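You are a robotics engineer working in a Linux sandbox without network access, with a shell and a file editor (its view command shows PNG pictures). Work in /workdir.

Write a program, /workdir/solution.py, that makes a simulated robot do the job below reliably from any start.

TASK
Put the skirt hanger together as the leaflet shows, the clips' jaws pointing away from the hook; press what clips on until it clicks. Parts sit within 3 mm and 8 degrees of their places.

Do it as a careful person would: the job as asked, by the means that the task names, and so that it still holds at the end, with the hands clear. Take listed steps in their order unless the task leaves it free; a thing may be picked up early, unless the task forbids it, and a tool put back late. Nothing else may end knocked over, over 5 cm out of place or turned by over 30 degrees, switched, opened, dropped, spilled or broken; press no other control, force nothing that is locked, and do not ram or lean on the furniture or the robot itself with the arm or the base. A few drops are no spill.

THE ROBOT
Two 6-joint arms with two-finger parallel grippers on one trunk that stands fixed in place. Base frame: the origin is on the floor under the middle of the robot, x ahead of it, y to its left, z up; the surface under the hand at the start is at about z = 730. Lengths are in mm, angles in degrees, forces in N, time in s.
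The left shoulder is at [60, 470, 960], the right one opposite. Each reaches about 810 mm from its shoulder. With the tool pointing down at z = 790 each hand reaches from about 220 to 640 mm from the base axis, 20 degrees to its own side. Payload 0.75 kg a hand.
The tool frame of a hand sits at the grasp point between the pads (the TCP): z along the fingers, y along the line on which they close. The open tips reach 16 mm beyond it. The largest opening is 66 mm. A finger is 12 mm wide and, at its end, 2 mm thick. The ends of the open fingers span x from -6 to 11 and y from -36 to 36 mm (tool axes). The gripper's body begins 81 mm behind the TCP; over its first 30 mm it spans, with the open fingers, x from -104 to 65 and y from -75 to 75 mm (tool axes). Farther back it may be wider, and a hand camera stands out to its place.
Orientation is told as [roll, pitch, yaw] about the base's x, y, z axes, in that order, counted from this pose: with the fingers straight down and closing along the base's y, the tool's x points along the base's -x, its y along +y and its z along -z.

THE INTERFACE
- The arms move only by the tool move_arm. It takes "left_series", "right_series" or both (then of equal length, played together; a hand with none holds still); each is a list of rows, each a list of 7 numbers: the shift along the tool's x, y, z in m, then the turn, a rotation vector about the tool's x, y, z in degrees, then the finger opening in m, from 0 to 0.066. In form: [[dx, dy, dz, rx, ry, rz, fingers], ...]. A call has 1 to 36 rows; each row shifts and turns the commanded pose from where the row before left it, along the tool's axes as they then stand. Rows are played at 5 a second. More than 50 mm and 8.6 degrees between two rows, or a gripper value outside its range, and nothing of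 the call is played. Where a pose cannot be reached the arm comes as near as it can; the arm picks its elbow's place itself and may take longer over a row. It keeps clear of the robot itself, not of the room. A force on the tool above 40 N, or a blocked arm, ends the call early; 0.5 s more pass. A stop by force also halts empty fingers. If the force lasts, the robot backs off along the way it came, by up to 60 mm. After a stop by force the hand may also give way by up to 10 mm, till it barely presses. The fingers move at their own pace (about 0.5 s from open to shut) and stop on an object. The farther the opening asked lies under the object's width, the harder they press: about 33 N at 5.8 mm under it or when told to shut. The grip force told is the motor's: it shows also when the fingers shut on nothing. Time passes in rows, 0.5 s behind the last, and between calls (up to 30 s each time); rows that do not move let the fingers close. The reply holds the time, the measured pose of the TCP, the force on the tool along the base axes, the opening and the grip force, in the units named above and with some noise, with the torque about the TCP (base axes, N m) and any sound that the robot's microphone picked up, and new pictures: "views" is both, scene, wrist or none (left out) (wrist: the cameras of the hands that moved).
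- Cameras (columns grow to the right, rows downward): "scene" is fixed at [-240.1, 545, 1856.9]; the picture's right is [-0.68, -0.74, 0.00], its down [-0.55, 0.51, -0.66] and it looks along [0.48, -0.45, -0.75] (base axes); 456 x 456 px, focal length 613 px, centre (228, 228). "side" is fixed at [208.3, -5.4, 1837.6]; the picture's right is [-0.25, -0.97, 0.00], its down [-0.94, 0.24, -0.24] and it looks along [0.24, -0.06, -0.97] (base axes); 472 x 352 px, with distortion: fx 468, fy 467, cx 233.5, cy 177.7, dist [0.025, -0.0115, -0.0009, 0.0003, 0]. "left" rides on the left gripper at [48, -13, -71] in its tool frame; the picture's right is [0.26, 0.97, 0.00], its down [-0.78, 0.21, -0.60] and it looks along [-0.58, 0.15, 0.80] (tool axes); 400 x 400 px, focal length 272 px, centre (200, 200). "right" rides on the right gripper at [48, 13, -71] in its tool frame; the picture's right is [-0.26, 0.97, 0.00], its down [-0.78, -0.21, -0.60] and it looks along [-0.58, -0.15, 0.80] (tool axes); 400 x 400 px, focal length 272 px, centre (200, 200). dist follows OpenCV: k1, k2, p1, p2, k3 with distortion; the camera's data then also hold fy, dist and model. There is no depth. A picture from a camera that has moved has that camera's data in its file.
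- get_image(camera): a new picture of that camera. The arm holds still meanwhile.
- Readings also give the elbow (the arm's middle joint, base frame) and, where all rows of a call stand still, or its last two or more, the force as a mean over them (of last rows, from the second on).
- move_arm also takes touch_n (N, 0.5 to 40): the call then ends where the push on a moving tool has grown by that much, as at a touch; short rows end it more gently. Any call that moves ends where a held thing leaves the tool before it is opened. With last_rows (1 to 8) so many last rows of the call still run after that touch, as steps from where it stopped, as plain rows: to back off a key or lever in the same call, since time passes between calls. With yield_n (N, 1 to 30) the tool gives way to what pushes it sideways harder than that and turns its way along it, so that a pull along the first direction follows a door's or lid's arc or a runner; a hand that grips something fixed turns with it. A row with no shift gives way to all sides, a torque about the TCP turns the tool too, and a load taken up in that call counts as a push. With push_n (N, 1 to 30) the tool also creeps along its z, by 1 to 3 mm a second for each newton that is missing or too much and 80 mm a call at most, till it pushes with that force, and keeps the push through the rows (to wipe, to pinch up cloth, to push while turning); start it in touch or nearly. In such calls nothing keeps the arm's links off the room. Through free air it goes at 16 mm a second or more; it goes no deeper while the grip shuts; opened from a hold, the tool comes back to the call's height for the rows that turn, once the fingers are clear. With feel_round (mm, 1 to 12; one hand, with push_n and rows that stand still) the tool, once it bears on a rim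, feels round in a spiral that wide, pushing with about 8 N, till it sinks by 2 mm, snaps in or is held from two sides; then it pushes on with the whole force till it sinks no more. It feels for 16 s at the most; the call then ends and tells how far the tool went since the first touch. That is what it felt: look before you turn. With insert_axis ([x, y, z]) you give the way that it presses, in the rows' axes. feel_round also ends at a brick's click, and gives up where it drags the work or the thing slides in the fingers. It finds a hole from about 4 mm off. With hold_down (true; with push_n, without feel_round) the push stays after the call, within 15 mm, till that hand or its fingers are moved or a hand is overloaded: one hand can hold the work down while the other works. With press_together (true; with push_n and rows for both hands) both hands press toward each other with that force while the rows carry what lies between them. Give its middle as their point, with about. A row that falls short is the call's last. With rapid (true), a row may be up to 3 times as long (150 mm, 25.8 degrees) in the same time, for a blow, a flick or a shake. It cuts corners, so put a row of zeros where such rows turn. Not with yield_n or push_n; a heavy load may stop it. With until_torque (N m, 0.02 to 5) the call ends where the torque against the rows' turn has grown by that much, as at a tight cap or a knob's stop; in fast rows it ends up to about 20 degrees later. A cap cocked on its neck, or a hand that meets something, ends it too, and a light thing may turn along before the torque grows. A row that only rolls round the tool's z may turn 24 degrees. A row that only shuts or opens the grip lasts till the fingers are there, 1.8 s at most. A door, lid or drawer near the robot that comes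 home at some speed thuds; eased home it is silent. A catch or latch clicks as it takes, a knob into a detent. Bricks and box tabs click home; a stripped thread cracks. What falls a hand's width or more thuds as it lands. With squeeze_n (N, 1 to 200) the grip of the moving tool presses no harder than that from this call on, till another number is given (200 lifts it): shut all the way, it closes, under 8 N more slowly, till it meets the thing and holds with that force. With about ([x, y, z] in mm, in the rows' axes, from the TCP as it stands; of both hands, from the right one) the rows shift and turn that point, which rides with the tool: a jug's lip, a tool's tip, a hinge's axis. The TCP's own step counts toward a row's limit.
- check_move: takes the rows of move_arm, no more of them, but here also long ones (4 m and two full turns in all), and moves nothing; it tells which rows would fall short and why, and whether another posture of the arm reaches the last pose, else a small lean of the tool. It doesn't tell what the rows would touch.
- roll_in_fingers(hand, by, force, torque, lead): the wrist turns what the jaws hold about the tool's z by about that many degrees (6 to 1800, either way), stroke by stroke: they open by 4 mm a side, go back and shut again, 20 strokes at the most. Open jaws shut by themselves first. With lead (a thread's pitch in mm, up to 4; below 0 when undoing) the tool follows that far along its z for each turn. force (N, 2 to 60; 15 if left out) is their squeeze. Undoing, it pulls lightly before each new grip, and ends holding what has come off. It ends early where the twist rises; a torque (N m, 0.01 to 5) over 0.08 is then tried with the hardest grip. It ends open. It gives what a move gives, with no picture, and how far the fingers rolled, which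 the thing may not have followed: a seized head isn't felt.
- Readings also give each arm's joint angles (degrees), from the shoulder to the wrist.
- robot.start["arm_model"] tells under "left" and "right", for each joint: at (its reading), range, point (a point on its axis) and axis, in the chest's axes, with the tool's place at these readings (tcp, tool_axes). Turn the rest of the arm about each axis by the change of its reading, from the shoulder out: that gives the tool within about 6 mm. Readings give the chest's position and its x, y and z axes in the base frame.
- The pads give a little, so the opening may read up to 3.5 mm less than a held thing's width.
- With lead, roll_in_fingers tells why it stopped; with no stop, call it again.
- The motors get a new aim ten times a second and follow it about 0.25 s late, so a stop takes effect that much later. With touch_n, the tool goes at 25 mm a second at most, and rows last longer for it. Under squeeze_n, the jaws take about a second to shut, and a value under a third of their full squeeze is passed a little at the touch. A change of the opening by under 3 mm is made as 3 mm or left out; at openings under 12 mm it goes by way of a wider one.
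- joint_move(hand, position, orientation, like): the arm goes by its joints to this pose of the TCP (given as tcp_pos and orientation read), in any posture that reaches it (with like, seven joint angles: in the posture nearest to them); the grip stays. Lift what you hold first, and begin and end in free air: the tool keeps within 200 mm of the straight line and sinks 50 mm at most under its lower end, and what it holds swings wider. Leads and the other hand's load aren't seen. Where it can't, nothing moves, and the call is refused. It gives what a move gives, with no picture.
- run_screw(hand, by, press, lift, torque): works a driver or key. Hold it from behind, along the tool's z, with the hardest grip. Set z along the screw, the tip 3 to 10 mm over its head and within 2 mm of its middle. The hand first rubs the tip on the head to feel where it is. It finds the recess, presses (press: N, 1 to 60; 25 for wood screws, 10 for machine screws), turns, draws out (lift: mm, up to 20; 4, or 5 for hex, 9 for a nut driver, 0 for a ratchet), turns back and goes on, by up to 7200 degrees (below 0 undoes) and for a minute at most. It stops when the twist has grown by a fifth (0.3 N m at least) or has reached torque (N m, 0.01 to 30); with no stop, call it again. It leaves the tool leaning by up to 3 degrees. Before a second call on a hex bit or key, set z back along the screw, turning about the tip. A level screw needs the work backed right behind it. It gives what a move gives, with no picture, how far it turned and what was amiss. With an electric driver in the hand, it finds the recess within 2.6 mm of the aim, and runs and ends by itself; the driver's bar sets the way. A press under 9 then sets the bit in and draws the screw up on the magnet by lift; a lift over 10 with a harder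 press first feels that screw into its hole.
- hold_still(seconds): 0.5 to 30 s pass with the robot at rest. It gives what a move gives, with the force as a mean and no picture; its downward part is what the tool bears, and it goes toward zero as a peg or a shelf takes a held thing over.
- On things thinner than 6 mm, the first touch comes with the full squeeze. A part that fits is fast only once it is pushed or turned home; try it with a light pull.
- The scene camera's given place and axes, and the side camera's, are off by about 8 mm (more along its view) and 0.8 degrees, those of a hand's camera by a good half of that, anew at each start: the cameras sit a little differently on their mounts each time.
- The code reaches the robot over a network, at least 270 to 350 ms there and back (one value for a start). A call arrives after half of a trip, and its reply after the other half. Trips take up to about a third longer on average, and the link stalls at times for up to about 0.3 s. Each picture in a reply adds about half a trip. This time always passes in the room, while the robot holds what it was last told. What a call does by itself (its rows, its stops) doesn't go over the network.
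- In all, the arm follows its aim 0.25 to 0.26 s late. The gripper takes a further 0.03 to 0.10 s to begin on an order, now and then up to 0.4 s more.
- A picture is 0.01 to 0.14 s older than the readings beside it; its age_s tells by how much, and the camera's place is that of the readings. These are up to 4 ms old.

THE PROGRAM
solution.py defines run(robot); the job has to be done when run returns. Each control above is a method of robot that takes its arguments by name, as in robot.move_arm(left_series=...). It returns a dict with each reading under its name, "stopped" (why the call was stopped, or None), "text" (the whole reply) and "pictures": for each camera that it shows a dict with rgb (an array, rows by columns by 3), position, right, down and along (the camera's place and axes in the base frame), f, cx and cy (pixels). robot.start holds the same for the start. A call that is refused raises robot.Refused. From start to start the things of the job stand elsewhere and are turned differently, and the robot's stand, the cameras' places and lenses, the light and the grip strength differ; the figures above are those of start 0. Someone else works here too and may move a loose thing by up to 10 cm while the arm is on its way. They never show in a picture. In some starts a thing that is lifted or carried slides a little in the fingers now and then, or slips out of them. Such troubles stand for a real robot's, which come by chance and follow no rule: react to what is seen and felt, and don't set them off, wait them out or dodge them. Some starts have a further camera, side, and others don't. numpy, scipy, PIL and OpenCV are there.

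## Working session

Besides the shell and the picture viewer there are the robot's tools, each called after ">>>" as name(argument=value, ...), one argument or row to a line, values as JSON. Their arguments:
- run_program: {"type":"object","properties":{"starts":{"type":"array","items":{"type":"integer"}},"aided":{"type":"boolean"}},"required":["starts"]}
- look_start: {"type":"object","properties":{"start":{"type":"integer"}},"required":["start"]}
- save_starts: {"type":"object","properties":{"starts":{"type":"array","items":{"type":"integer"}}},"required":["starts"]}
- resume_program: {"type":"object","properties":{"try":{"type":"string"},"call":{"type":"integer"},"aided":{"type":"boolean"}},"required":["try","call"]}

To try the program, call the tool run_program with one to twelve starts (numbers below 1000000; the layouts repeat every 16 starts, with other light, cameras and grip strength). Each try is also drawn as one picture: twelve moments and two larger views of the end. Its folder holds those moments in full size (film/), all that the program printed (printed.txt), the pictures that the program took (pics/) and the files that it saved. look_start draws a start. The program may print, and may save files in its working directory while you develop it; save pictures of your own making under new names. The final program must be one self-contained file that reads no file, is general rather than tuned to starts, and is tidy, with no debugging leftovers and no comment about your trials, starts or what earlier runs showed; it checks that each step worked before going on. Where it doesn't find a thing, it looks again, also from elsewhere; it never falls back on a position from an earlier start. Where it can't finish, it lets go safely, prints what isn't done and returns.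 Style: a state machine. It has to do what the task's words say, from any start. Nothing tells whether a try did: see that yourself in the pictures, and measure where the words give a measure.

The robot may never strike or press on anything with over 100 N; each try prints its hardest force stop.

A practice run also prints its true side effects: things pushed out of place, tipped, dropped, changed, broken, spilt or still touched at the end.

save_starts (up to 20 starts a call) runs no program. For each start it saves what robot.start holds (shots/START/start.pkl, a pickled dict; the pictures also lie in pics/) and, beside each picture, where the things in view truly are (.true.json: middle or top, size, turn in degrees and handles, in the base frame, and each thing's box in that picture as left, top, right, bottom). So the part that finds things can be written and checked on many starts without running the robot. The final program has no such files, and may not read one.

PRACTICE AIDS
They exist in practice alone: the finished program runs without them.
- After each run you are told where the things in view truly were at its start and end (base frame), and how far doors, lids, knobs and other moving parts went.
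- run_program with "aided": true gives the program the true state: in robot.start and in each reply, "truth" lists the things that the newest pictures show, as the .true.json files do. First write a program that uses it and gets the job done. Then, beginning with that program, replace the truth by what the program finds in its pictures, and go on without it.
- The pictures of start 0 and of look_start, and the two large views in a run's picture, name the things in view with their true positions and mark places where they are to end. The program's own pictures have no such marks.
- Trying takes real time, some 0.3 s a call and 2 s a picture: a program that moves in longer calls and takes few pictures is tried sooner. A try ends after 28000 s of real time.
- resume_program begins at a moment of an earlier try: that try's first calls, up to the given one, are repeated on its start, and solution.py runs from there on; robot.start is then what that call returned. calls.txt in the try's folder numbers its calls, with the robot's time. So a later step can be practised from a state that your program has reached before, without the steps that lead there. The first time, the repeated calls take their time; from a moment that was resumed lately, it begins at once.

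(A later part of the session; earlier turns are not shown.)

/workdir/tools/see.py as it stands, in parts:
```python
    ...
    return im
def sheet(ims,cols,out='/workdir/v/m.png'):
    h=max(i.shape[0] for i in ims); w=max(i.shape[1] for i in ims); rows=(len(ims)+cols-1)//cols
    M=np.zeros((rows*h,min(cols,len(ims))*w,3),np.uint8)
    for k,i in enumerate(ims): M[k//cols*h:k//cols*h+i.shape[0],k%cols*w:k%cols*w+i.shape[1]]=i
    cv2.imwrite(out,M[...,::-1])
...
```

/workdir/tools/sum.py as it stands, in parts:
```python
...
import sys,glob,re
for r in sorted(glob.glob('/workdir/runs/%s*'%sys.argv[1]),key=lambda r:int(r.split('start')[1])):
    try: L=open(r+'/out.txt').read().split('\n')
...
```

>>> run_program(
  starts=[336,337,338,339,340,341,342,343,344,345,346,347],
)

```text
start 336: the program ran to its end; ended at 1133 s after 473 calls; force stops 0; side effects: none; picture: runs/059_start336/film.png
truly, at the start (base frame, mm): hanger frame middle [410.0, -50.0, 741.0], turned -90.0 degrees; clip bar middle [450.0, 180.0, 748.0], turned 0.0 degrees; clip bar middle [450.0, 223.0, 748.0], turned 0.0 degrees; clip bar middle [450.0, 266.0, 748.0], turned 0.0 degrees; side strip middle [450.0, 310.0, 747.0], turned -90.0 degrees; side strip middle [450.0, 356.0, 747.0], turned -90.0 degrees; skirt clip middle [335.0, -321.0, 745.0], turned -86.0 degrees; skirt clip middle [335.0, -394.0, 745.0], turned -95.0 degrees; skirt clip middle [335.0, -470.0, 745.0], turned -88.0 degrees; skirt clip middle [413.0, -321.0, 745.0], turned -86.0 degrees; skirt clip middle [413.0, -394.0, 745.0], turned -95.0 degrees; skirt clip middle [413.0, -470.0, 745.0], turned -88.0 degrees; hanger hook middle [534.0, -340.0, 746.0], turned -90.0 degrees; head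 plate middle [472.0, -455.0, 739.0], turned -90.0 degrees; size marker middle [523.0, -455.0, 743.0], turned -90.0 degrees; corner cap middle [575.0, -425.0, 742.0], turned 0.0 degrees
truly, at the end (base frame, mm): hanger frame middle [392.0, -91.0, 741.0], turned -89.0 degrees; clip bar middle [427.0, -90.0, 743.0], turned -89.0 degrees; clip bar middle [367.0, -91.0, 743.0], turned -89.0 degrees; clip bar middle [307.0, -92.0, 743.0], turned -89.0 degrees; side strip middle [369.0, -226.0, 749.0], turned 91.0 degrees; side strip middle [365.0, 44.0, 749.0], turned -89.0 degrees; skirt clip middle [418.0, -165.0, 743.0], turned -90.0 degrees; skirt clip middle [298.0, -167.0, 743.0], turned -90.0 degrees; skirt clip middle [358.0, -166.0, 743.0], turned -89.0 degrees; skirt clip middle [416.0, -15.0, 743.0], turned -89.0 degrees; skirt clip middle [356.0, -16.0, 743.0], turned -89.0 degrees; skirt clip middle [296.0, -17.0, 743.0], turned -90.0 degrees; hanger hook middle [522.0, -88.0, 742.0], turned -89.0 degrees; head plate middle [477.0, -89.0, 751.0], turned -90.0 degrees; size marker middle [505.0, -89.0, 744.0], turned -90.0 degrees; corner cap middle [475.0, 46.0, 745.0], turned 92.0 degrees
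The hanger is assembled.

start 337: the program ran to its end; ended at 1568 s after 660 calls; force stops 0; side effects: none; picture: runs/059_start337/film.png
truly, at the start (base frame, mm): hanger frame middle [434.0, -60.0, 741.0], turned -20.0 degrees; clip bar middle [450.0, 180.0, 748.0], turned 0.0 degrees; clip bar middle [450.0, 223.0, 748.0], turned 0.0 degrees; clip bar middle [450.0, 266.0, 748.0], turned 0.0 degrees; side strip middle [450.0, 310.0, 747.0], turned -90.0 degrees; side strip middle [450.0, 356.0, 747.0], turned -90.0 degrees; skirt clip middle [334.0, -331.0, 745.0], turned -82.0 degrees; skirt clip middle [339.0, -404.0, 745.0], turned -91.0 degrees; skirt clip middle [344.0, -480.0, 745.0], turned -84.0 degrees; skirt clip middle [412.0, -325.0, 745.0], turned -82.0 degrees; skirt clip middle [405.0, -414.0, 745.0], turned -96.0 degrees; skirt clip middle [422.0, -475.0, 745.0], turned -84.0 degrees; hanger hook middle [534.0, -336.0, 746.0], turned -86.0 degrees; head plate middle [480.0, -455.0, 739.0], turned -86.0 degrees; size marker middle [531.0, -452.0, 743.0], turned -86.0 degrees; corner cap middle [580.0, -419.0, 742.0], turned 4.0 degrees
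truly, at the end (base frame, mm): hanger frame middle [373.0, -91.0, 741.0], turned -89.0 degrees; clip bar middle [409.0, -90.0, 743.0], turned -89.0 degrees; clip bar middle [349.0, -91.0, 743.0], turned -89.0 degrees; clip bar middle [289.0, -91.0, 743.0], turned -89.0 degrees; side strip middle [351.0, -226.0, 749.0], turned -89.0 degrees; side strip middle [347.0, 44.0, 749.0], turned -89.0 degrees; skirt clip middle [400.0, -165.0, 743.0], turned -90.0 degrees; skirt clip middle [338.0, -16.0, 743.0], turned -89.0 degrees; skirt clip middle [280.0, -167.0, 743.0], turned -89.0 degrees; skirt clip middle [398.0, -15.0, 743.0], turned -88.0 degrees; skirt clip middle [278.0, -17.0, 743.0], turned -88.0 degrees; skirt clip middle [340.0, -166.0, 743.0], turned -90.0 degrees; hanger hook middle [503.0, -89.0, 742.0], turned -89.0 degrees; head plate middle [459.0, -89.0, 751.0], turned 92.0 degrees; size marker middle [487.0, -89.0, 744.0], turned 91.0 degrees; corner cap middle [457.0, 46.0, 745.0], turned 34.0 degrees
The hanger is assembled.

start 338: the program ran to its end; ended at 1129 s after 454 calls; force stops 0; side effects: none; picture: runs/059_start338/film.png
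truly, at the start (base frame, mm): hanger frame middle [418.0, -64.0, 741.0], turned -132.0 degrees; clip bar middle [450.0, 180.0, 748.0], turned 0.0 degrees; clip bar middle [450.0, 223.0, 748.0], turned 0.0 degrees; clip bar middle [450.0, 266.0, 748.0], turned 0.0 degrees; side strip middle [450.0, 310.0, 747.0], turned -90.0 degrees; side strip middle [450.0, 356.0, 747.0], turned -90.0 degrees; skirt clip middle [335.0, -321.0, 745.0], turned -86.0 degrees; skirt clip middle [335.0, -394.0, 745.0], turned -95.0 degrees; skirt clip middle [335.0, -470.0, 745.0], turned -88.0 degrees; skirt clip middle [413.0, -321.0, 745.0], turned -86.0 degrees; skirt clip middle [408.0, -394.0, 745.0], turned -27.0 degrees; skirt clip middle [413.0, -470.0, 745.0], turned -88.0 degrees; hanger hook middle [534.0, -340.0, 746.0], turned -90.0 degrees; head plate middle [472.0, -455.0, 739.0], turned -90.0 degrees; size marker middle [523.0, -455.0, 743.0], turned -90.0 degrees; corner cap middle [563.0, -462.0, 742.0], turned -109.0 degrees
truly, at the end (base frame, mm): hanger frame middle [380.0, -93.0, 741.0], turned -89.0 degrees; clip bar middle [416.0, -93.0, 743.0], turned -89.0 degrees; clip bar middle [356.0, -94.0, 743.0], turned -89.0 degrees; clip bar middle [296.0, -95.0, 743.0], turned -89.0 degrees; side strip middle [359.0, -229.0, 749.0], turned -89.0 degrees; side strip middle [353.0, 41.0, 749.0], turned -89.0 degrees; skirt clip middle [408.0, -168.0, 743.0], turned -90.0 degrees; skirt clip middle [348.0, -169.0, 743.0], turned -89.0 degrees; skirt clip middle [288.0, -170.0, 743.0], turned -88.0 degrees; skirt clip middle [404.0, -18.0, 743.0], turned -88.0 degrees; skirt clip middle [344.0, -19.0, 743.0], turned -89.0 degrees; skirt clip middle [284.0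, -20.0, 743.0], turned -88.0 degrees; hanger hook middle [510.0, -90.0, 742.0], turned -89.0 degrees; head plate middle [466.0, -91.0, 751.0], turned -89.0 degrees; size marker middle [494.0, -91.0, 744.0], turned 91.0 degrees; corner cap middle [463.0, 44.0, 745.0], turned -80.0 degrees
The hanger is assembled.

start 339: the program ran to its end; ended at 1134 s after 484 calls; force stops 0; side effects: none; picture: runs/059_start339/film.png
truly, at the start (base frame, mm): hanger frame middle [399.0, -101.0, 741.0], turned -87.0 degrees; clip bar middle [450.0, 180.0, 748.0], turned 0.0 degrees; clip bar middle [450.0, 223.0, 748.0], turned 0.0 degrees; clip bar middle [450.0, 266.0, 748.0], turned 0.0 degrees; side strip middle [450.0, 310.0, 747.0], turned -90.0 degrees; side strip middle [450.0, 356.0, 747.0], turned -90.0 degrees; skirt clip middle [335.0, -321.0, 745.0], turned -86.0 degrees; skirt clip middle [335.0, -394.0, 745.0], turned -95.0 degrees; skirt clip middle [335.0, -470.0, 745.0], turned -88.0 degrees; skirt clip middle [413.0, -321.0, 745.0], turned -86.0 degrees; skirt clip middle [413.0, -394.0, 745.0], turned -95.0 degrees; skirt clip middle [413.0, -470.0, 745.0], turned -88.0 degrees; hanger hook middle [534.0, -340.0, 746.0], turned -90.0 degrees; head plate middle [472.0, -455.0, 739.0], turned -90.0 degrees; size marker middle [523.0, -455.0, 743.0], turned -90.0 degrees; corner cap middle [575.0, -425.0, 742.0], turned 0.0 degrees
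truly, at the end (base frame, mm): hanger frame middle [375.0, -96.0, 741.0], turned -89.0 degrees; clip bar middle [411.0, -96.0, 743.0], turned -89.0 degrees; clip bar middle [350.0, -96.0, 743.0], turned -89.0 degrees; clip bar middle [290.0, -97.0, 743.0], turned -89.0 degrees; side strip middle [352.0, -231.0, 749.0], turned 91.0 degrees; side strip middle [348.0, 39.0, 749.0], turned -89.0 degrees; skirt clip middle [401.0, -170.0, 743.0], turned -89.0 degrees; skirt clip middle [279.0, -22.0, 743.0], turned -90.0 degrees; skirt clip middle [281.0, -172.0, 743.0], turned -90.0 degrees; skirt clip middle [399.0, -20.0, 743.0], turned -89.0 degrees; skirt clip middle [339.0, -21.0, 743.0], turned -89.0 degrees; skirt clip middle [341.0, -171.0, 743.0], turned -90.0 degrees; hanger hook middle [505.0, -94.0, 742.0], turned -89.0 degrees; head plate middle [460.0, -94.0, 751.0], turned -89.0 degrees; size marker middle [488.0, -94.0, 744.0], turned -89.0 degrees; corner cap middle [458.0, 40.0, 745.0], turned 31.0 degrees
The hanger is assembled.

start 340: the program ran to its end; ended at 1418 s after 544 calls; force stops 0; side effects: none; picture: runs/059_start340/film.png
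truly, at the start (base frame, mm): hanger frame middle [500.0, -30.0, 741.0], turned 92.0 degrees; clip bar middle [433.0, 180.0, 748.0], turned -2.0 degrees; clip bar middle [434.0, 223.0, 748.0], turned -2.0 degrees; clip bar middle [436.0, 266.0, 748.0], turned -2.0 degrees; side strip middle [437.0, 310.0, 747.0], turned -92.0 degrees; side strip middle [438.0, 356.0, 747.0], turned -92.0 degrees; skirt clip middle [334.0, -349.0, 745.0], turned -81.0 degrees; skirt clip middle [341.0, -422.0, 745.0], turned -90.0 degrees; skirt clip middle [348.0, -498.0, 745.0], turned -83.0 degrees; skirt clip middle [412.0, -342.0, 745.0], turned -81.0 degrees; skirt clip middle [415.0, -440.0, 745.0], turned -54.0 degrees; skirt clip middle [426.0, -491.0, 745.0], turned -83.0 degrees; hanger hook middle [535.0, -350.0, 746.0], turned -85.0 degrees; head plate middle [483.0, -471.0, 739.0], turned -85.0 degrees; size marker middle [534.0, -466.0, 743.0], turned -85.0 degrees; corner cap middle [568.0, -429.0, 742.0], turned 26.0 degrees
truly, at the end (base frame, mm): hanger frame middle [378.0, -103.0, 741.0], turned -90.0 degrees; clip bar middle [414.0, -103.0, 743.0], turned -90.0 degrees; clip bar middle [353.0, -103.0, 743.0], turned -90.0 degrees; clip bar middle [293.0, -103.0, 743.0], turned 90.0 degrees; side strip middle [354.0, -238.0, 749.0], turned -90.0 degrees; side strip middle [354.0, 32.0, 749.0], turned -90.0 degrees; skirt clip middle [404.0, -178.0, 743.0], turned -90.0 degrees; skirt clip middle [344.0, -28.0, 743.0], turned -91.0 degrees; skirt clip middle [284.0, -178.0, 743.0], turned -90.0 degrees; skirt clip middle [404.0, -28.0, 743.0], turned -89.0 degrees; skirt clip middle [284.0, -28.0, 743.0], turned -90.0 degrees; skirt clip middle [344.0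, -178.0, 743.0], turned -90.0 degrees; hanger hook middle [508.0, -104.0, 742.0], turned -91.0 degrees; head plate middle [464.0, -103.0, 751.0], turned 89.0 degrees; size marker middle [492.0, -104.0, 744.0], turned 90.0 degrees; corner cap middle [464.0, 32.0, 745.0], turned 55.0 degrees
The hanger is assembled.

start 341: the program ran to its end; ended at 1184 s after 496 calls; force stops 0; side effects: none; picture: runs/059_start341/film.png
truly, at the start (base frame, mm): hanger frame middle [443.0, -58.0, 741.0], turned -34.0 degrees; clip bar middle [450.0, 180.0, 748.0], turned 0.0 degrees; clip bar middle [450.0, 223.0, 748.0], turned 0.0 degrees; clip bar middle [450.0, 266.0, 748.0], turned 0.0 degrees; side strip middle [450.0, 310.0, 747.0], turned -90.0 degrees; side strip middle [450.0, 356.0, 747.0], turned -90.0 degrees; skirt clip middle [331.0, -322.0, 745.0], turned -86.0 degrees; skirt clip middle [330.0, -395.0, 745.0], turned -95.0 degrees; skirt clip middle [329.0, -472.0, 745.0], turned -88.0 degrees; skirt clip middle [409.0, -322.0, 745.0], turned -86.0 degrees; skirt clip middle [408.0, -396.0, 745.0], turned -95.0 degrees; skirt clip middle [407.0, -472.0, 745.0], turned -88.0 degrees; hanger hook middle [530.0, -343.0, 746.0], turned -90.0 degrees; head plate middle [466.0, -457.0, 739.0], turned -90.0 degrees; size marker middle [517.0, -458.0, 743.0], turned -90.0 degrees; corner cap middle [570.0, -428.0, 742.0], turned 0.0 degrees
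truly, at the end (base frame, mm): hanger frame middle [380.0, -91.0, 741.0], turned -92.0 degrees; clip bar middle [415.0, -92.0, 743.0], turned -92.0 degrees; clip bar middle [356.0, -90.0, 743.0], turned -92.0 degrees; clip bar middle [296.0, -88.0, 743.0], turned -92.0 degrees; side strip middle [351.0, -225.0, 749.0], turned 88.0 degrees; side strip middle [360.0, 45.0, 749.0], turned -92.0 degrees; skirt clip middle [343.0, -165.0, 743.0], turned -92.0 degrees; skirt clip middle [288.0, -13.0, 743.0], turned -92.0 degrees; skirt clip middle [283.0, -163.0, 743.0], turned -92.0 degrees; skirt clip middle [408.0, -17.0, 743.0], turned -91.0 degrees; skirt clip middle [403.0, -167.0, 743.0], turned -92.0 degrees; skirt clip middle [348.0, -15.0, 743.0], turned -92.0 degrees; hanger hook middle [510.0, -95.0, 742.0], turned -92.0 degrees; head plate middle [466.0, -94.0, 751.0], turned -92.0 degrees; size marker middle [494.0, -95.0, 744.0], turned -93.0 degrees; corner cap middle [470.0, 41.0, 745.0], turned 29.0 degrees
The hanger is assembled.

start 342: the program ran to its end; ended at 1117 s after 471 calls; force stops 0; side effects: none; picture: runs/059_start342/film.png
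truly, at the start (base frame, mm): hanger frame middle [353.0, -116.0, 741.0], turned -81.0 degrees; clip bar middle [400.0, 130.0, 748.0], turned 0.0 degrees; clip bar middle [400.0, 173.0, 748.0], turned 0.0 degrees; clip bar middle [400.0, 216.0, 748.0], turned 0.0 degrees; side strip middle [400.0, 260.0, 747.0], turned -90.0 degrees; side strip middle [400.0, 306.0, 747.0], turned -90.0 degrees; skirt clip middle [285.0, -371.0, 745.0], turned -86.0 degrees; skirt clip middle [285.0, -444.0, 745.0], turned -95.0 degrees; skirt clip middle [285.0, -520.0, 745.0], turned -88.0 degrees; skirt clip middle [365.0, -385.0, 745.0], turned 135.0 degrees; skirt clip middle [363.0, -444.0, 745.0], turned -95.0 degrees; skirt clip middle [363.0, -520.0, 745.0], turned -88.0 degrees; hanger hook middle [484.0, -390.0, 746.0], turned -90.0 degrees; head plate middle [422.0, -505.0, 739.0], turned -90.0 degrees; size marker middle [473.0, -505.0, 743.0], turned -90.0 degrees; corner cap middle [525.0, -475.0, 742.0], turned 0.0 degrees
truly, at the end (base frame, mm): hanger frame middle [372.0, -99.0, 741.0], turned -81.0 degrees; clip bar middle [407.0, -94.0, 743.0], turned -81.0 degrees; clip bar middle [348.0, -103.0, 743.0], turned -81.0 degrees; clip bar middle [289.0, -112.0, 743.0], turned -81.0 degrees; side strip middle [369.0, -236.0, 749.0], turned -81.0 degrees; side strip middle [328.0, 31.0, 749.0], turned -81.0 degrees; skirt clip middle [386.0, -21.0, 743.0], turned -81.0 degrees; skirt clip middle [291.0, -187.0, 743.0], turned -81.0 degrees; skirt clip middle [268.0, -40.0, 743.0], turned -80.0 degrees; skirt clip middle [350.0, -178.0, 743.0], turned -82.0 degrees; skirt clip middle [409.0, -169.0, 743.0], turned -81.0 degrees; skirt clip middle [327.0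, -30.0, 743.0], turned -81.0 degrees; hanger hook middle [501.0, -78.0, 742.0], turned -80.0 degrees; head plate middle [457.0, -86.0, 751.0], turned 99.0 degrees; size marker middle [485.0, -81.0, 744.0], turned 100.0 degrees; corner cap middle [436.0, 48.0, 745.0], turned -112.0 degrees
The hanger is assembled.

start 343: the program ran to its end; ended at 1252 s after 498 calls; force stops 0; side effects: none; picture: runs/059_start343/film.png
truly, at the start (base frame, mm): hanger frame middle [511.0, -78.0, 741.0], turned 97.0 degrees; clip bar middle [450.0, 180.0, 748.0], turned 0.0 degrees; clip bar middle [450.0, 223.0, 748.0], turned 0.0 degrees; clip bar middle [450.0, 266.0, 748.0], turned 0.0 degrees; side strip middle [450.0, 310.0, 747.0], turned -90.0 degrees; side strip middle [450.0, 356.0, 747.0], turned -90.0 degrees; skirt clip middle [335.0, -321.0, 745.0], turned -86.0 degrees; skirt clip middle [335.0, -394.0, 745.0], turned -95.0 degrees; skirt clip middle [335.0, -470.0, 745.0], turned -88.0 degrees; skirt clip middle [411.0, -322.0, 745.0], turned 108.0 degrees; skirt clip middle [411.0, -412.0, 745.0], turned -83.0 degrees; skirt clip middle [413.0, -470.0, 745.0], turned -88.0 degrees; hanger hook middle [534.0, -340.0, 746.0], turned -90.0 degrees; head plate middle [472.0, -455.0, 739.0], turned -90.0 degrees; size marker middle [523.0, -455.0, 743.0], turned -90.0 degrees; corner cap middle [637.0, -506.0, 737.0], turned 12.0 degrees
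truly, at the end (base frame, mm): hanger frame middle [384.0, -90.0, 741.0], turned -90.0 degrees; clip bar middle [420.0, -90.0, 743.0], turned -90.0 degrees; clip bar middle [360.0, -90.0, 743.0], turned -90.0 degrees; clip bar middle [300.0, -91.0, 743.0], turned -90.0 degrees; side strip middle [360.0, -226.0, 749.0], turned -90.0 degrees; side strip middle [360.0, 44.0, 749.0], turned -90.0 degrees; skirt clip middle [350.0, -166.0, 743.0], turned -90.0 degrees; skirt clip middle [410.0, -165.0, 743.0], turned -90.0 degrees; skirt clip middle [290.0, -166.0, 743.0], turned -90.0 degrees; skirt clip middle [410.0, -16.0, 743.0], turned -89.0 degrees; skirt clip middle [290.0, -16.0, 743.0], turned -90.0 degrees; skirt clip middle [350.0, -16.0, 743.0], turned -90.0 degrees; hanger hook middle [514.0, -90.0, 742.0], turned -89.0 degrees; head plate middle [470.0, -90.0, 751.0], turned 90.0 degrees; size marker middle [498.0, -90.0, 744.0], turned 92.0 degrees; corner cap middle [470.0, -225.0, 745.0], turned -179.0 degrees
The hanger is assembled.

start 344: the program ran to its end; ended at 1479 s after 632 calls; force stops 0; side effects: none; picture: runs/059_start344/film.png
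truly, at the start (base frame, mm): hanger frame middle [399.0, -151.0, 741.0], turned 169.0 degrees; clip bar middle [400.0, 80.0, 748.0], turned 0.0 degrees; clip bar middle [400.0, 123.0, 748.0], turned 0.0 degrees; clip bar middle [400.0, 166.0, 748.0], turned 0.0 degrees; side strip middle [400.0, 210.0, 747.0], turned -90.0 degrees; side strip middle [400.0, 256.0, 747.0], turned -90.0 degrees; skirt clip middle [285.0, -421.0, 745.0], turned -86.0 degrees; skirt clip middle [285.0, -494.0, 745.0], turned -95.0 degrees; skirt clip middle [285.0, -570.0, 745.0], turned -88.0 degrees; skirt clip middle [359.0, -435.0, 745.0], turned 12.0 degrees; skirt clip middle [363.0, -494.0, 745.0], turned -95.0 degrees; skirt clip middle [363.0, -570.0, 745.0], turned -88.0 degrees; hanger hook middle [484.0, -440.0, 746.0], turned -90.0 degrees; head plate middle [422.0, -555.0, 739.0], turned -90.0 degrees; size marker middle [473.0, -555.0, 743.0], turned -90.0 degrees; corner cap middle [525.0, -525.0, 742.0], turned 0.0 degrees
truly, at the end (base frame, mm): hanger frame middle [378.0, -122.0, 741.0], turned -90.0 degrees; clip bar middle [413.0, -122.0, 743.0], turned -90.0 degrees; clip bar middle [353.0, -122.0, 743.0], turned -90.0 degrees; clip bar middle [294.0, -122.0, 743.0], turned -90.0 degrees; side strip middle [353.0, -257.0, 749.0], turned -91.0 degrees; side strip middle [354.0, 13.0, 749.0], turned -90.0 degrees; skirt clip middle [403.0, -197.0, 743.0], turned -91.0 degrees; skirt clip middle [344.0, -47.0, 743.0], turned -90.0 degrees; skirt clip middle [283.0, -196.0, 743.0], turned -91.0 degrees; skirt clip middle [404.0, -47.0, 743.0], turned -89.0 degrees; skirt clip middle [284.0, -46.0, 743.0], turned -90.0 degrees; skirt clip middle [343.0,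 -197.0, 743.0], turned -90.0 degrees; hanger hook middle [508.0, -122.0, 742.0], turned -90.0 degrees; head plate middle [463.0, -122.0, 751.0], turned 91.0 degrees; size marker middle [491.0, -122.0, 744.0], turned -88.0 degrees; corner cap middle [464.0, 13.0, 745.0], turned 60.0 degrees
The hanger is assembled.

start 345: the program ran to its end; ended at 1033 s after 439 calls; force stops 0; side effects: none; picture: runs/059_start345/film.png
truly, at the start (base frame, mm): hanger frame middle [408.0, -63.0, 741.0], turned -98.0 degrees; clip bar middle [450.0, 180.0, 748.0], turned 0.0 degrees; clip bar middle [450.0, 223.0, 748.0], turned 0.0 degrees; clip bar middle [450.0, 266.0, 748.0], turned 0.0 degrees; side strip middle [450.0, 310.0, 747.0], turned -90.0 degrees; side strip middle [450.0, 356.0, 747.0], turned -90.0 degrees; skirt clip middle [335.0, -321.0, 745.0], turned -86.0 degrees; skirt clip middle [335.0, -394.0, 745.0], turned -95.0 degrees; skirt clip middle [335.0, -470.0, 745.0], turned -88.0 degrees; skirt clip middle [413.0, -321.0, 745.0], turned -86.0 degrees; skirt clip middle [413.0, -394.0, 745.0], turned -95.0 degrees; skirt clip middle [413.0, -470.0, 745.0], turned -88.0 degrees; hanger hook middle [534.0, -340.0, 746.0], turned -90.0 degrees; head plate middle [472.0, -455.0, 739.0], turned -90.0 degrees; size marker middle [523.0, -455.0, 743.0], turned -90.0 degrees; corner cap middle [595.0, -415.0, 742.0], turned 112.0 degrees
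truly, at the end (base frame, mm): hanger frame middle [383.0, -85.0, 741.0], turned -89.0 degrees; clip bar middle [419.0, -85.0, 743.0], turned -89.0 degrees; clip bar middle [359.0, -85.0, 743.0], turned -89.0 degrees; clip bar middle [299.0, -86.0, 743.0], turned -89.0 degrees; side strip middle [360.0, -220.0, 749.0], turned 90.0 degrees; side strip middle [357.0, 50.0, 749.0], turned -89.0 degrees; skirt clip middle [408.0, -9.0, 743.0], turned -89.0 degrees; skirt clip middle [410.0, -159.0, 743.0], turned -90.0 degrees; skirt clip middle [350.0, -160.0, 743.0], turned -89.0 degrees; skirt clip middle [290.0, -161.0, 743.0], turned -89.0 degrees; skirt clip middle [348.0, -10.0, 743.0], turned -89.0 degrees; skirt clip middle [288.0, -11.0, 743.0], turned -89.0 degrees; hanger hook middle [513.0, -83.0, 742.0], turned -89.0 degrees; head plate middle [469.0, -84.0, 751.0], turned 91.0 degrees; size marker middle [497.0, -83.0, 744.0], turned -90.0 degrees; corner cap middle [470.0, -219.0, 745.0], turned 143.0 degrees
The hanger is assembled.

start 346: the program ran to its end; ended at 1185 s after 484 calls; force stops 0; side effects: none; picture: runs/059_start346/film.png
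truly, at the start (base frame, mm): hanger frame middle [390.0, -46.0, 741.0], turned -40.0 degrees; clip bar middle [400.0, 180.0, 748.0], turned 0.0 degrees; clip bar middle [400.0, 223.0, 748.0], turned 0.0 degrees; clip bar middle [400.0, 266.0, 748.0], turned 0.0 degrees; side strip middle [400.0, 310.0, 747.0], turned -90.0 degrees; side strip middle [400.0, 356.0, 747.0], turned -90.0 degrees; skirt clip middle [284.0, -324.0, 745.0], turned -86.0 degrees; skirt clip middle [283.0, -397.0, 745.0], turned -95.0 degrees; skirt clip middle [283.0, -474.0, 745.0], turned -88.0 degrees; skirt clip middle [362.0, -325.0, 745.0], turned -86.0 degrees; skirt clip middle [361.0, -398.0, 745.0], turned -95.0 degrees; skirt clip middle [361.0, -474.0, 745.0], turned -88.0 degrees; hanger hook middle [483.0, -345.0, 746.0], turned -90.0 degrees; head plate middle [420.0, -459.0, 739.0], turned -90.0 degrees; size marker middle [471.0, -460.0, 743.0], turned -90.0 degrees; corner cap middle [523.0, -430.0, 742.0], turned 0.0 degrees
truly, at the end (base frame, mm): hanger frame middle [377.0, -94.0, 741.0], turned -89.0 degrees; clip bar middle [412.0, -93.0, 743.0], turned -89.0 degrees; clip bar middle [352.0, -94.0, 743.0], turned -89.0 degrees; clip bar middle [293.0, -95.0, 743.0], turned -89.0 degrees; side strip middle [354.0, -229.0, 749.0], turned 90.0 degrees; side strip middle [351.0, 41.0, 749.0], turned -89.0 degrees; skirt clip middle [403.0, -169.0, 743.0], turned -90.0 degrees; skirt clip middle [282.0, -20.0, 743.0], turned -89.0 degrees; skirt clip middle [283.0, -170.0, 743.0], turned -89.0 degrees; skirt clip middle [402.0, -19.0, 743.0], turned -89.0 degrees; skirt clip middle [342.0, -20.0, 743.0], turned -89.0 degrees; skirt clip middle [343.0, -169.0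, 743.0], turned -90.0 degrees; hanger hook middle [507.0, -93.0, 742.0], turned -90.0 degrees; head plate middle [463.0, -93.0, 751.0], turned -90.0 degrees; size marker middle [491.0, -93.0, 744.0], turned 90.0 degrees; corner cap middle [461.0, 42.0, 745.0], turned -88.0 degrees
The hanger is assembled.

start 347: the program ran to its end; ended at 1267 s after 532 calls; force stops 0; side effects: none; picture: runs/059_start347/film.png
truly, at the start (base frame, mm): hanger frame middle [437.0, -6.0, 741.0], turned -174.0 degrees; clip bar middle [450.0, 180.0, 748.0], turned 0.0 degrees; clip bar middle [450.0, 223.0, 748.0], turned 0.0 degrees; clip bar middle [450.0, 266.0, 748.0], turned 0.0 degrees; side strip middle [450.0, 310.0, 747.0], turned -90.0 degrees; side strip middle [450.0, 356.0, 747.0], turned -90.0 degrees; skirt clip middle [335.0, -321.0, 745.0], turned -86.0 degrees; skirt clip middle [335.0, -394.0, 745.0], turned -95.0 degrees; skirt clip middle [335.0, -470.0, 745.0], turned -88.0 degrees; skirt clip middle [413.0, -321.0, 745.0], turned -86.0 degrees; skirt clip middle [430.0, -377.0, 745.0], turned 118.0 degrees; skirt clip middle [413.0, -470.0, 745.0], turned -88.0 degrees; hanger hook middle [534.0, -340.0, 746.0], turned -90.0 degrees; head plate middle [472.0, -455.0, 739.0], turned -90.0 degrees; size marker middle [523.0, -455.0, 743.0], turned -90.0 degrees; corner cap middle [575.0, -425.0, 742.0], turned 0.0 degrees
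truly, at the end (base frame, mm): hanger frame middle [372.0, -80.0, 741.0], turned -90.0 degrees; clip bar middle [407.0, -80.0, 743.0], turned -90.0 degrees; clip bar middle [348.0, -80.0, 743.0], turned -90.0 degrees; clip bar middle [288.0, -80.0, 743.0], turned -90.0 degrees; side strip middle [348.0, -215.0, 749.0], turned 90.0 degrees; side strip middle [347.0, 55.0, 749.0], turned -90.0 degrees; skirt clip middle [397.0, -5.0, 743.0], turned -89.0 degrees; skirt clip middle [337.0, -5.0, 743.0], turned -91.0 degrees; skirt clip middle [338.0, -155.0, 743.0], turned -90.0 degrees; skirt clip middle [278.0, -155.0, 743.0], turned -91.0 degrees; skirt clip middle [398.0, -154.0, 743.0], turned -90.0 degrees; skirt clip middle [277.0, -5.0, 743.0], turned -90.0 degrees; hanger hook middle [502.0, -79.0, 742.0], turned -90.0 degrees; head plate middle [458.0, -79.0, 751.0], turned 90.0 degrees; size marker middle [486.0, -79.0, 744.0], turned 89.0 degrees; corner cap middle [457.0, 56.0, 745.0], turned 91.0 degrees
The hanger is assembled.
```

```bash
cd /workdir && ls runs/059_start337 runs/059_start337/film && head -5 runs/059_start337/calls.txt | cut -c1-300; for r in runs/059_*; do echo $r $(grep -oE "snap|pop|thud|click|crack|left the|slid|slip" $r/calls.txt | sort | uniq -c | tr '\n' ' '); done
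```

```text
runs/059_start337:
calls.txt
film
film.png
pics
printed.txt
solution.py

runs/059_start337/film:
00_0s.png
01_53s.png
02_113s.png
03_167s.png
04_240s.png
05_371s.png
06_532s.png
07_818s.png
08_956s.png
09_1122s.png
10_1381s.png
11_1568s.png
1 1.0 s joint_move
2 2.1 s joint_move
3 6.8 s move_arm
4 10.1 s move_arm
5 14.0 s move_arm
runs/059_start336
runs/059_start337
runs/059_start338
runs/059_start339
runs/059_start340
runs/059_start341
runs/059_start342
runs/059_start343
runs/059_start344
runs/059_start345
runs/059_start346
runs/059_start347
```

View /workdir/runs/059_start337/film.png

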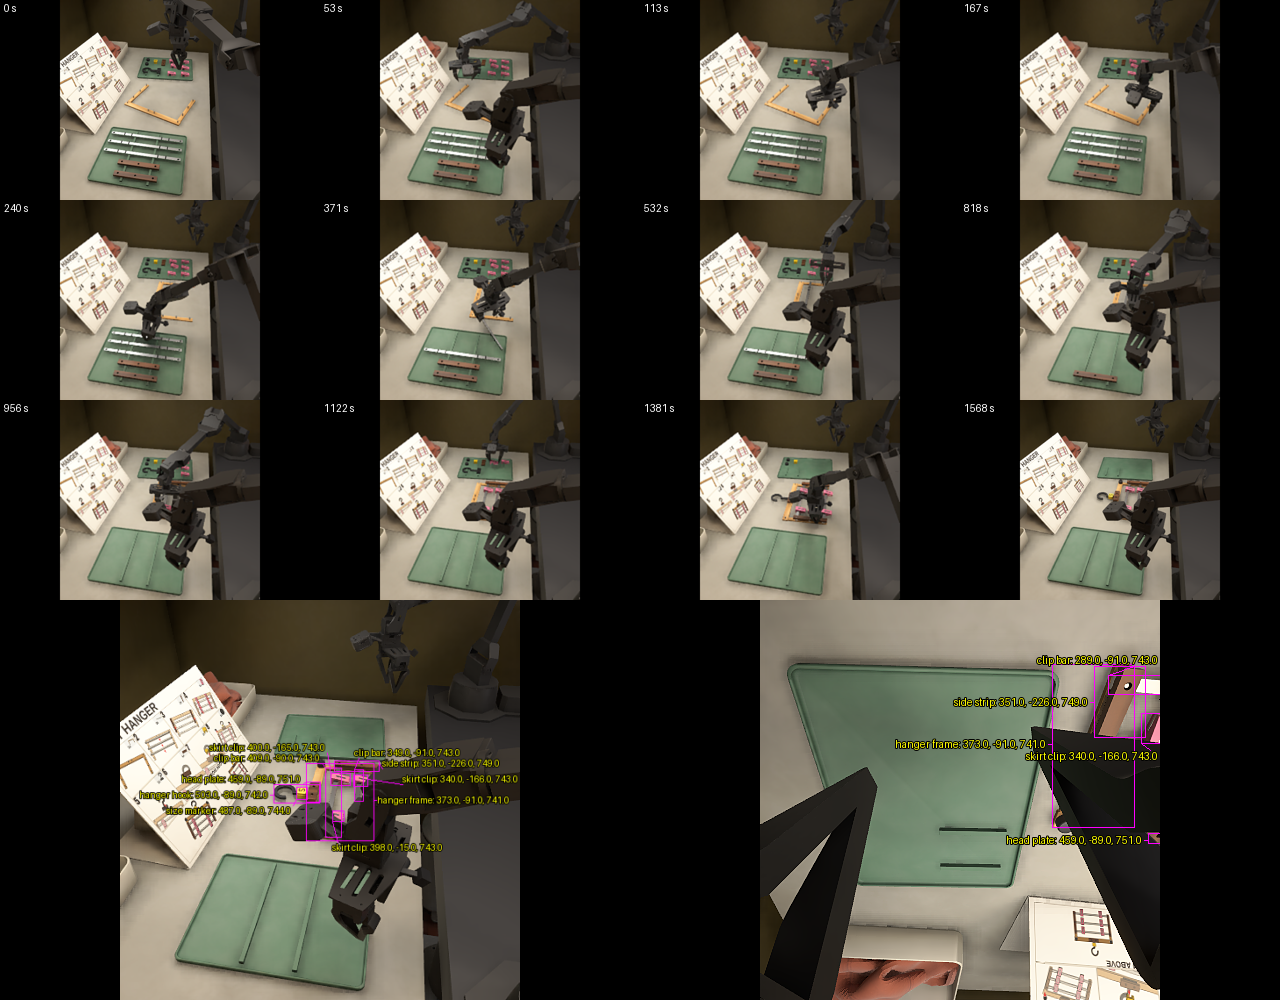

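```bash
cd /workdir && ls runs/059_start337/pics | tail -14; cat > tools/ends.py <<'E'
"""ends.py RUNPREFIX: the last hand pictures of each arm"""
import sys,glob,cv2,numpy as np
rows=[]
for r in sorted(glob.glob('/workdir/runs/%s*'%sys.argv[1]),key=lambda r:int(r.split('start')[1])):
    P=sorted(glob.glob(r+'/pics/*.png'),key=lambda p:int(p.split('/')[-1].split('_')[0]))
    P=[p for p in P if 'left' in p or 'right' in p]
    out=[]
    for p in (P[-4],P[-1]):
        im=cv2.resize(cv2.imread(p),(260,260),interpolation=cv2.INTER_AREA)
        cv2.putText(im,r.split('start')[1]+' '+p.split('/')[-1][:-4],(3,14),0,0.45,(0,255,255),1)
        out.append(im)
    rows.append(np.hstack(out))
while len(rows)%3: rows.append(np.zeros_like(rows[0]))
cv2.imwrite('/workdir/v/m.png',np.vstack([np.hstack(rows[i:i+3]) for i in range(0,len(rows),3)]))
E
python3 tools/ends.py 059
```

```text
683_right.json
683_right.png
697_right.json
697_right.png
698_right.json
698_right.png
699_right.json
699_right.png
708_right.json
708_right.png
710_right.json
710_right.png
719_right.json
719_right.png
```

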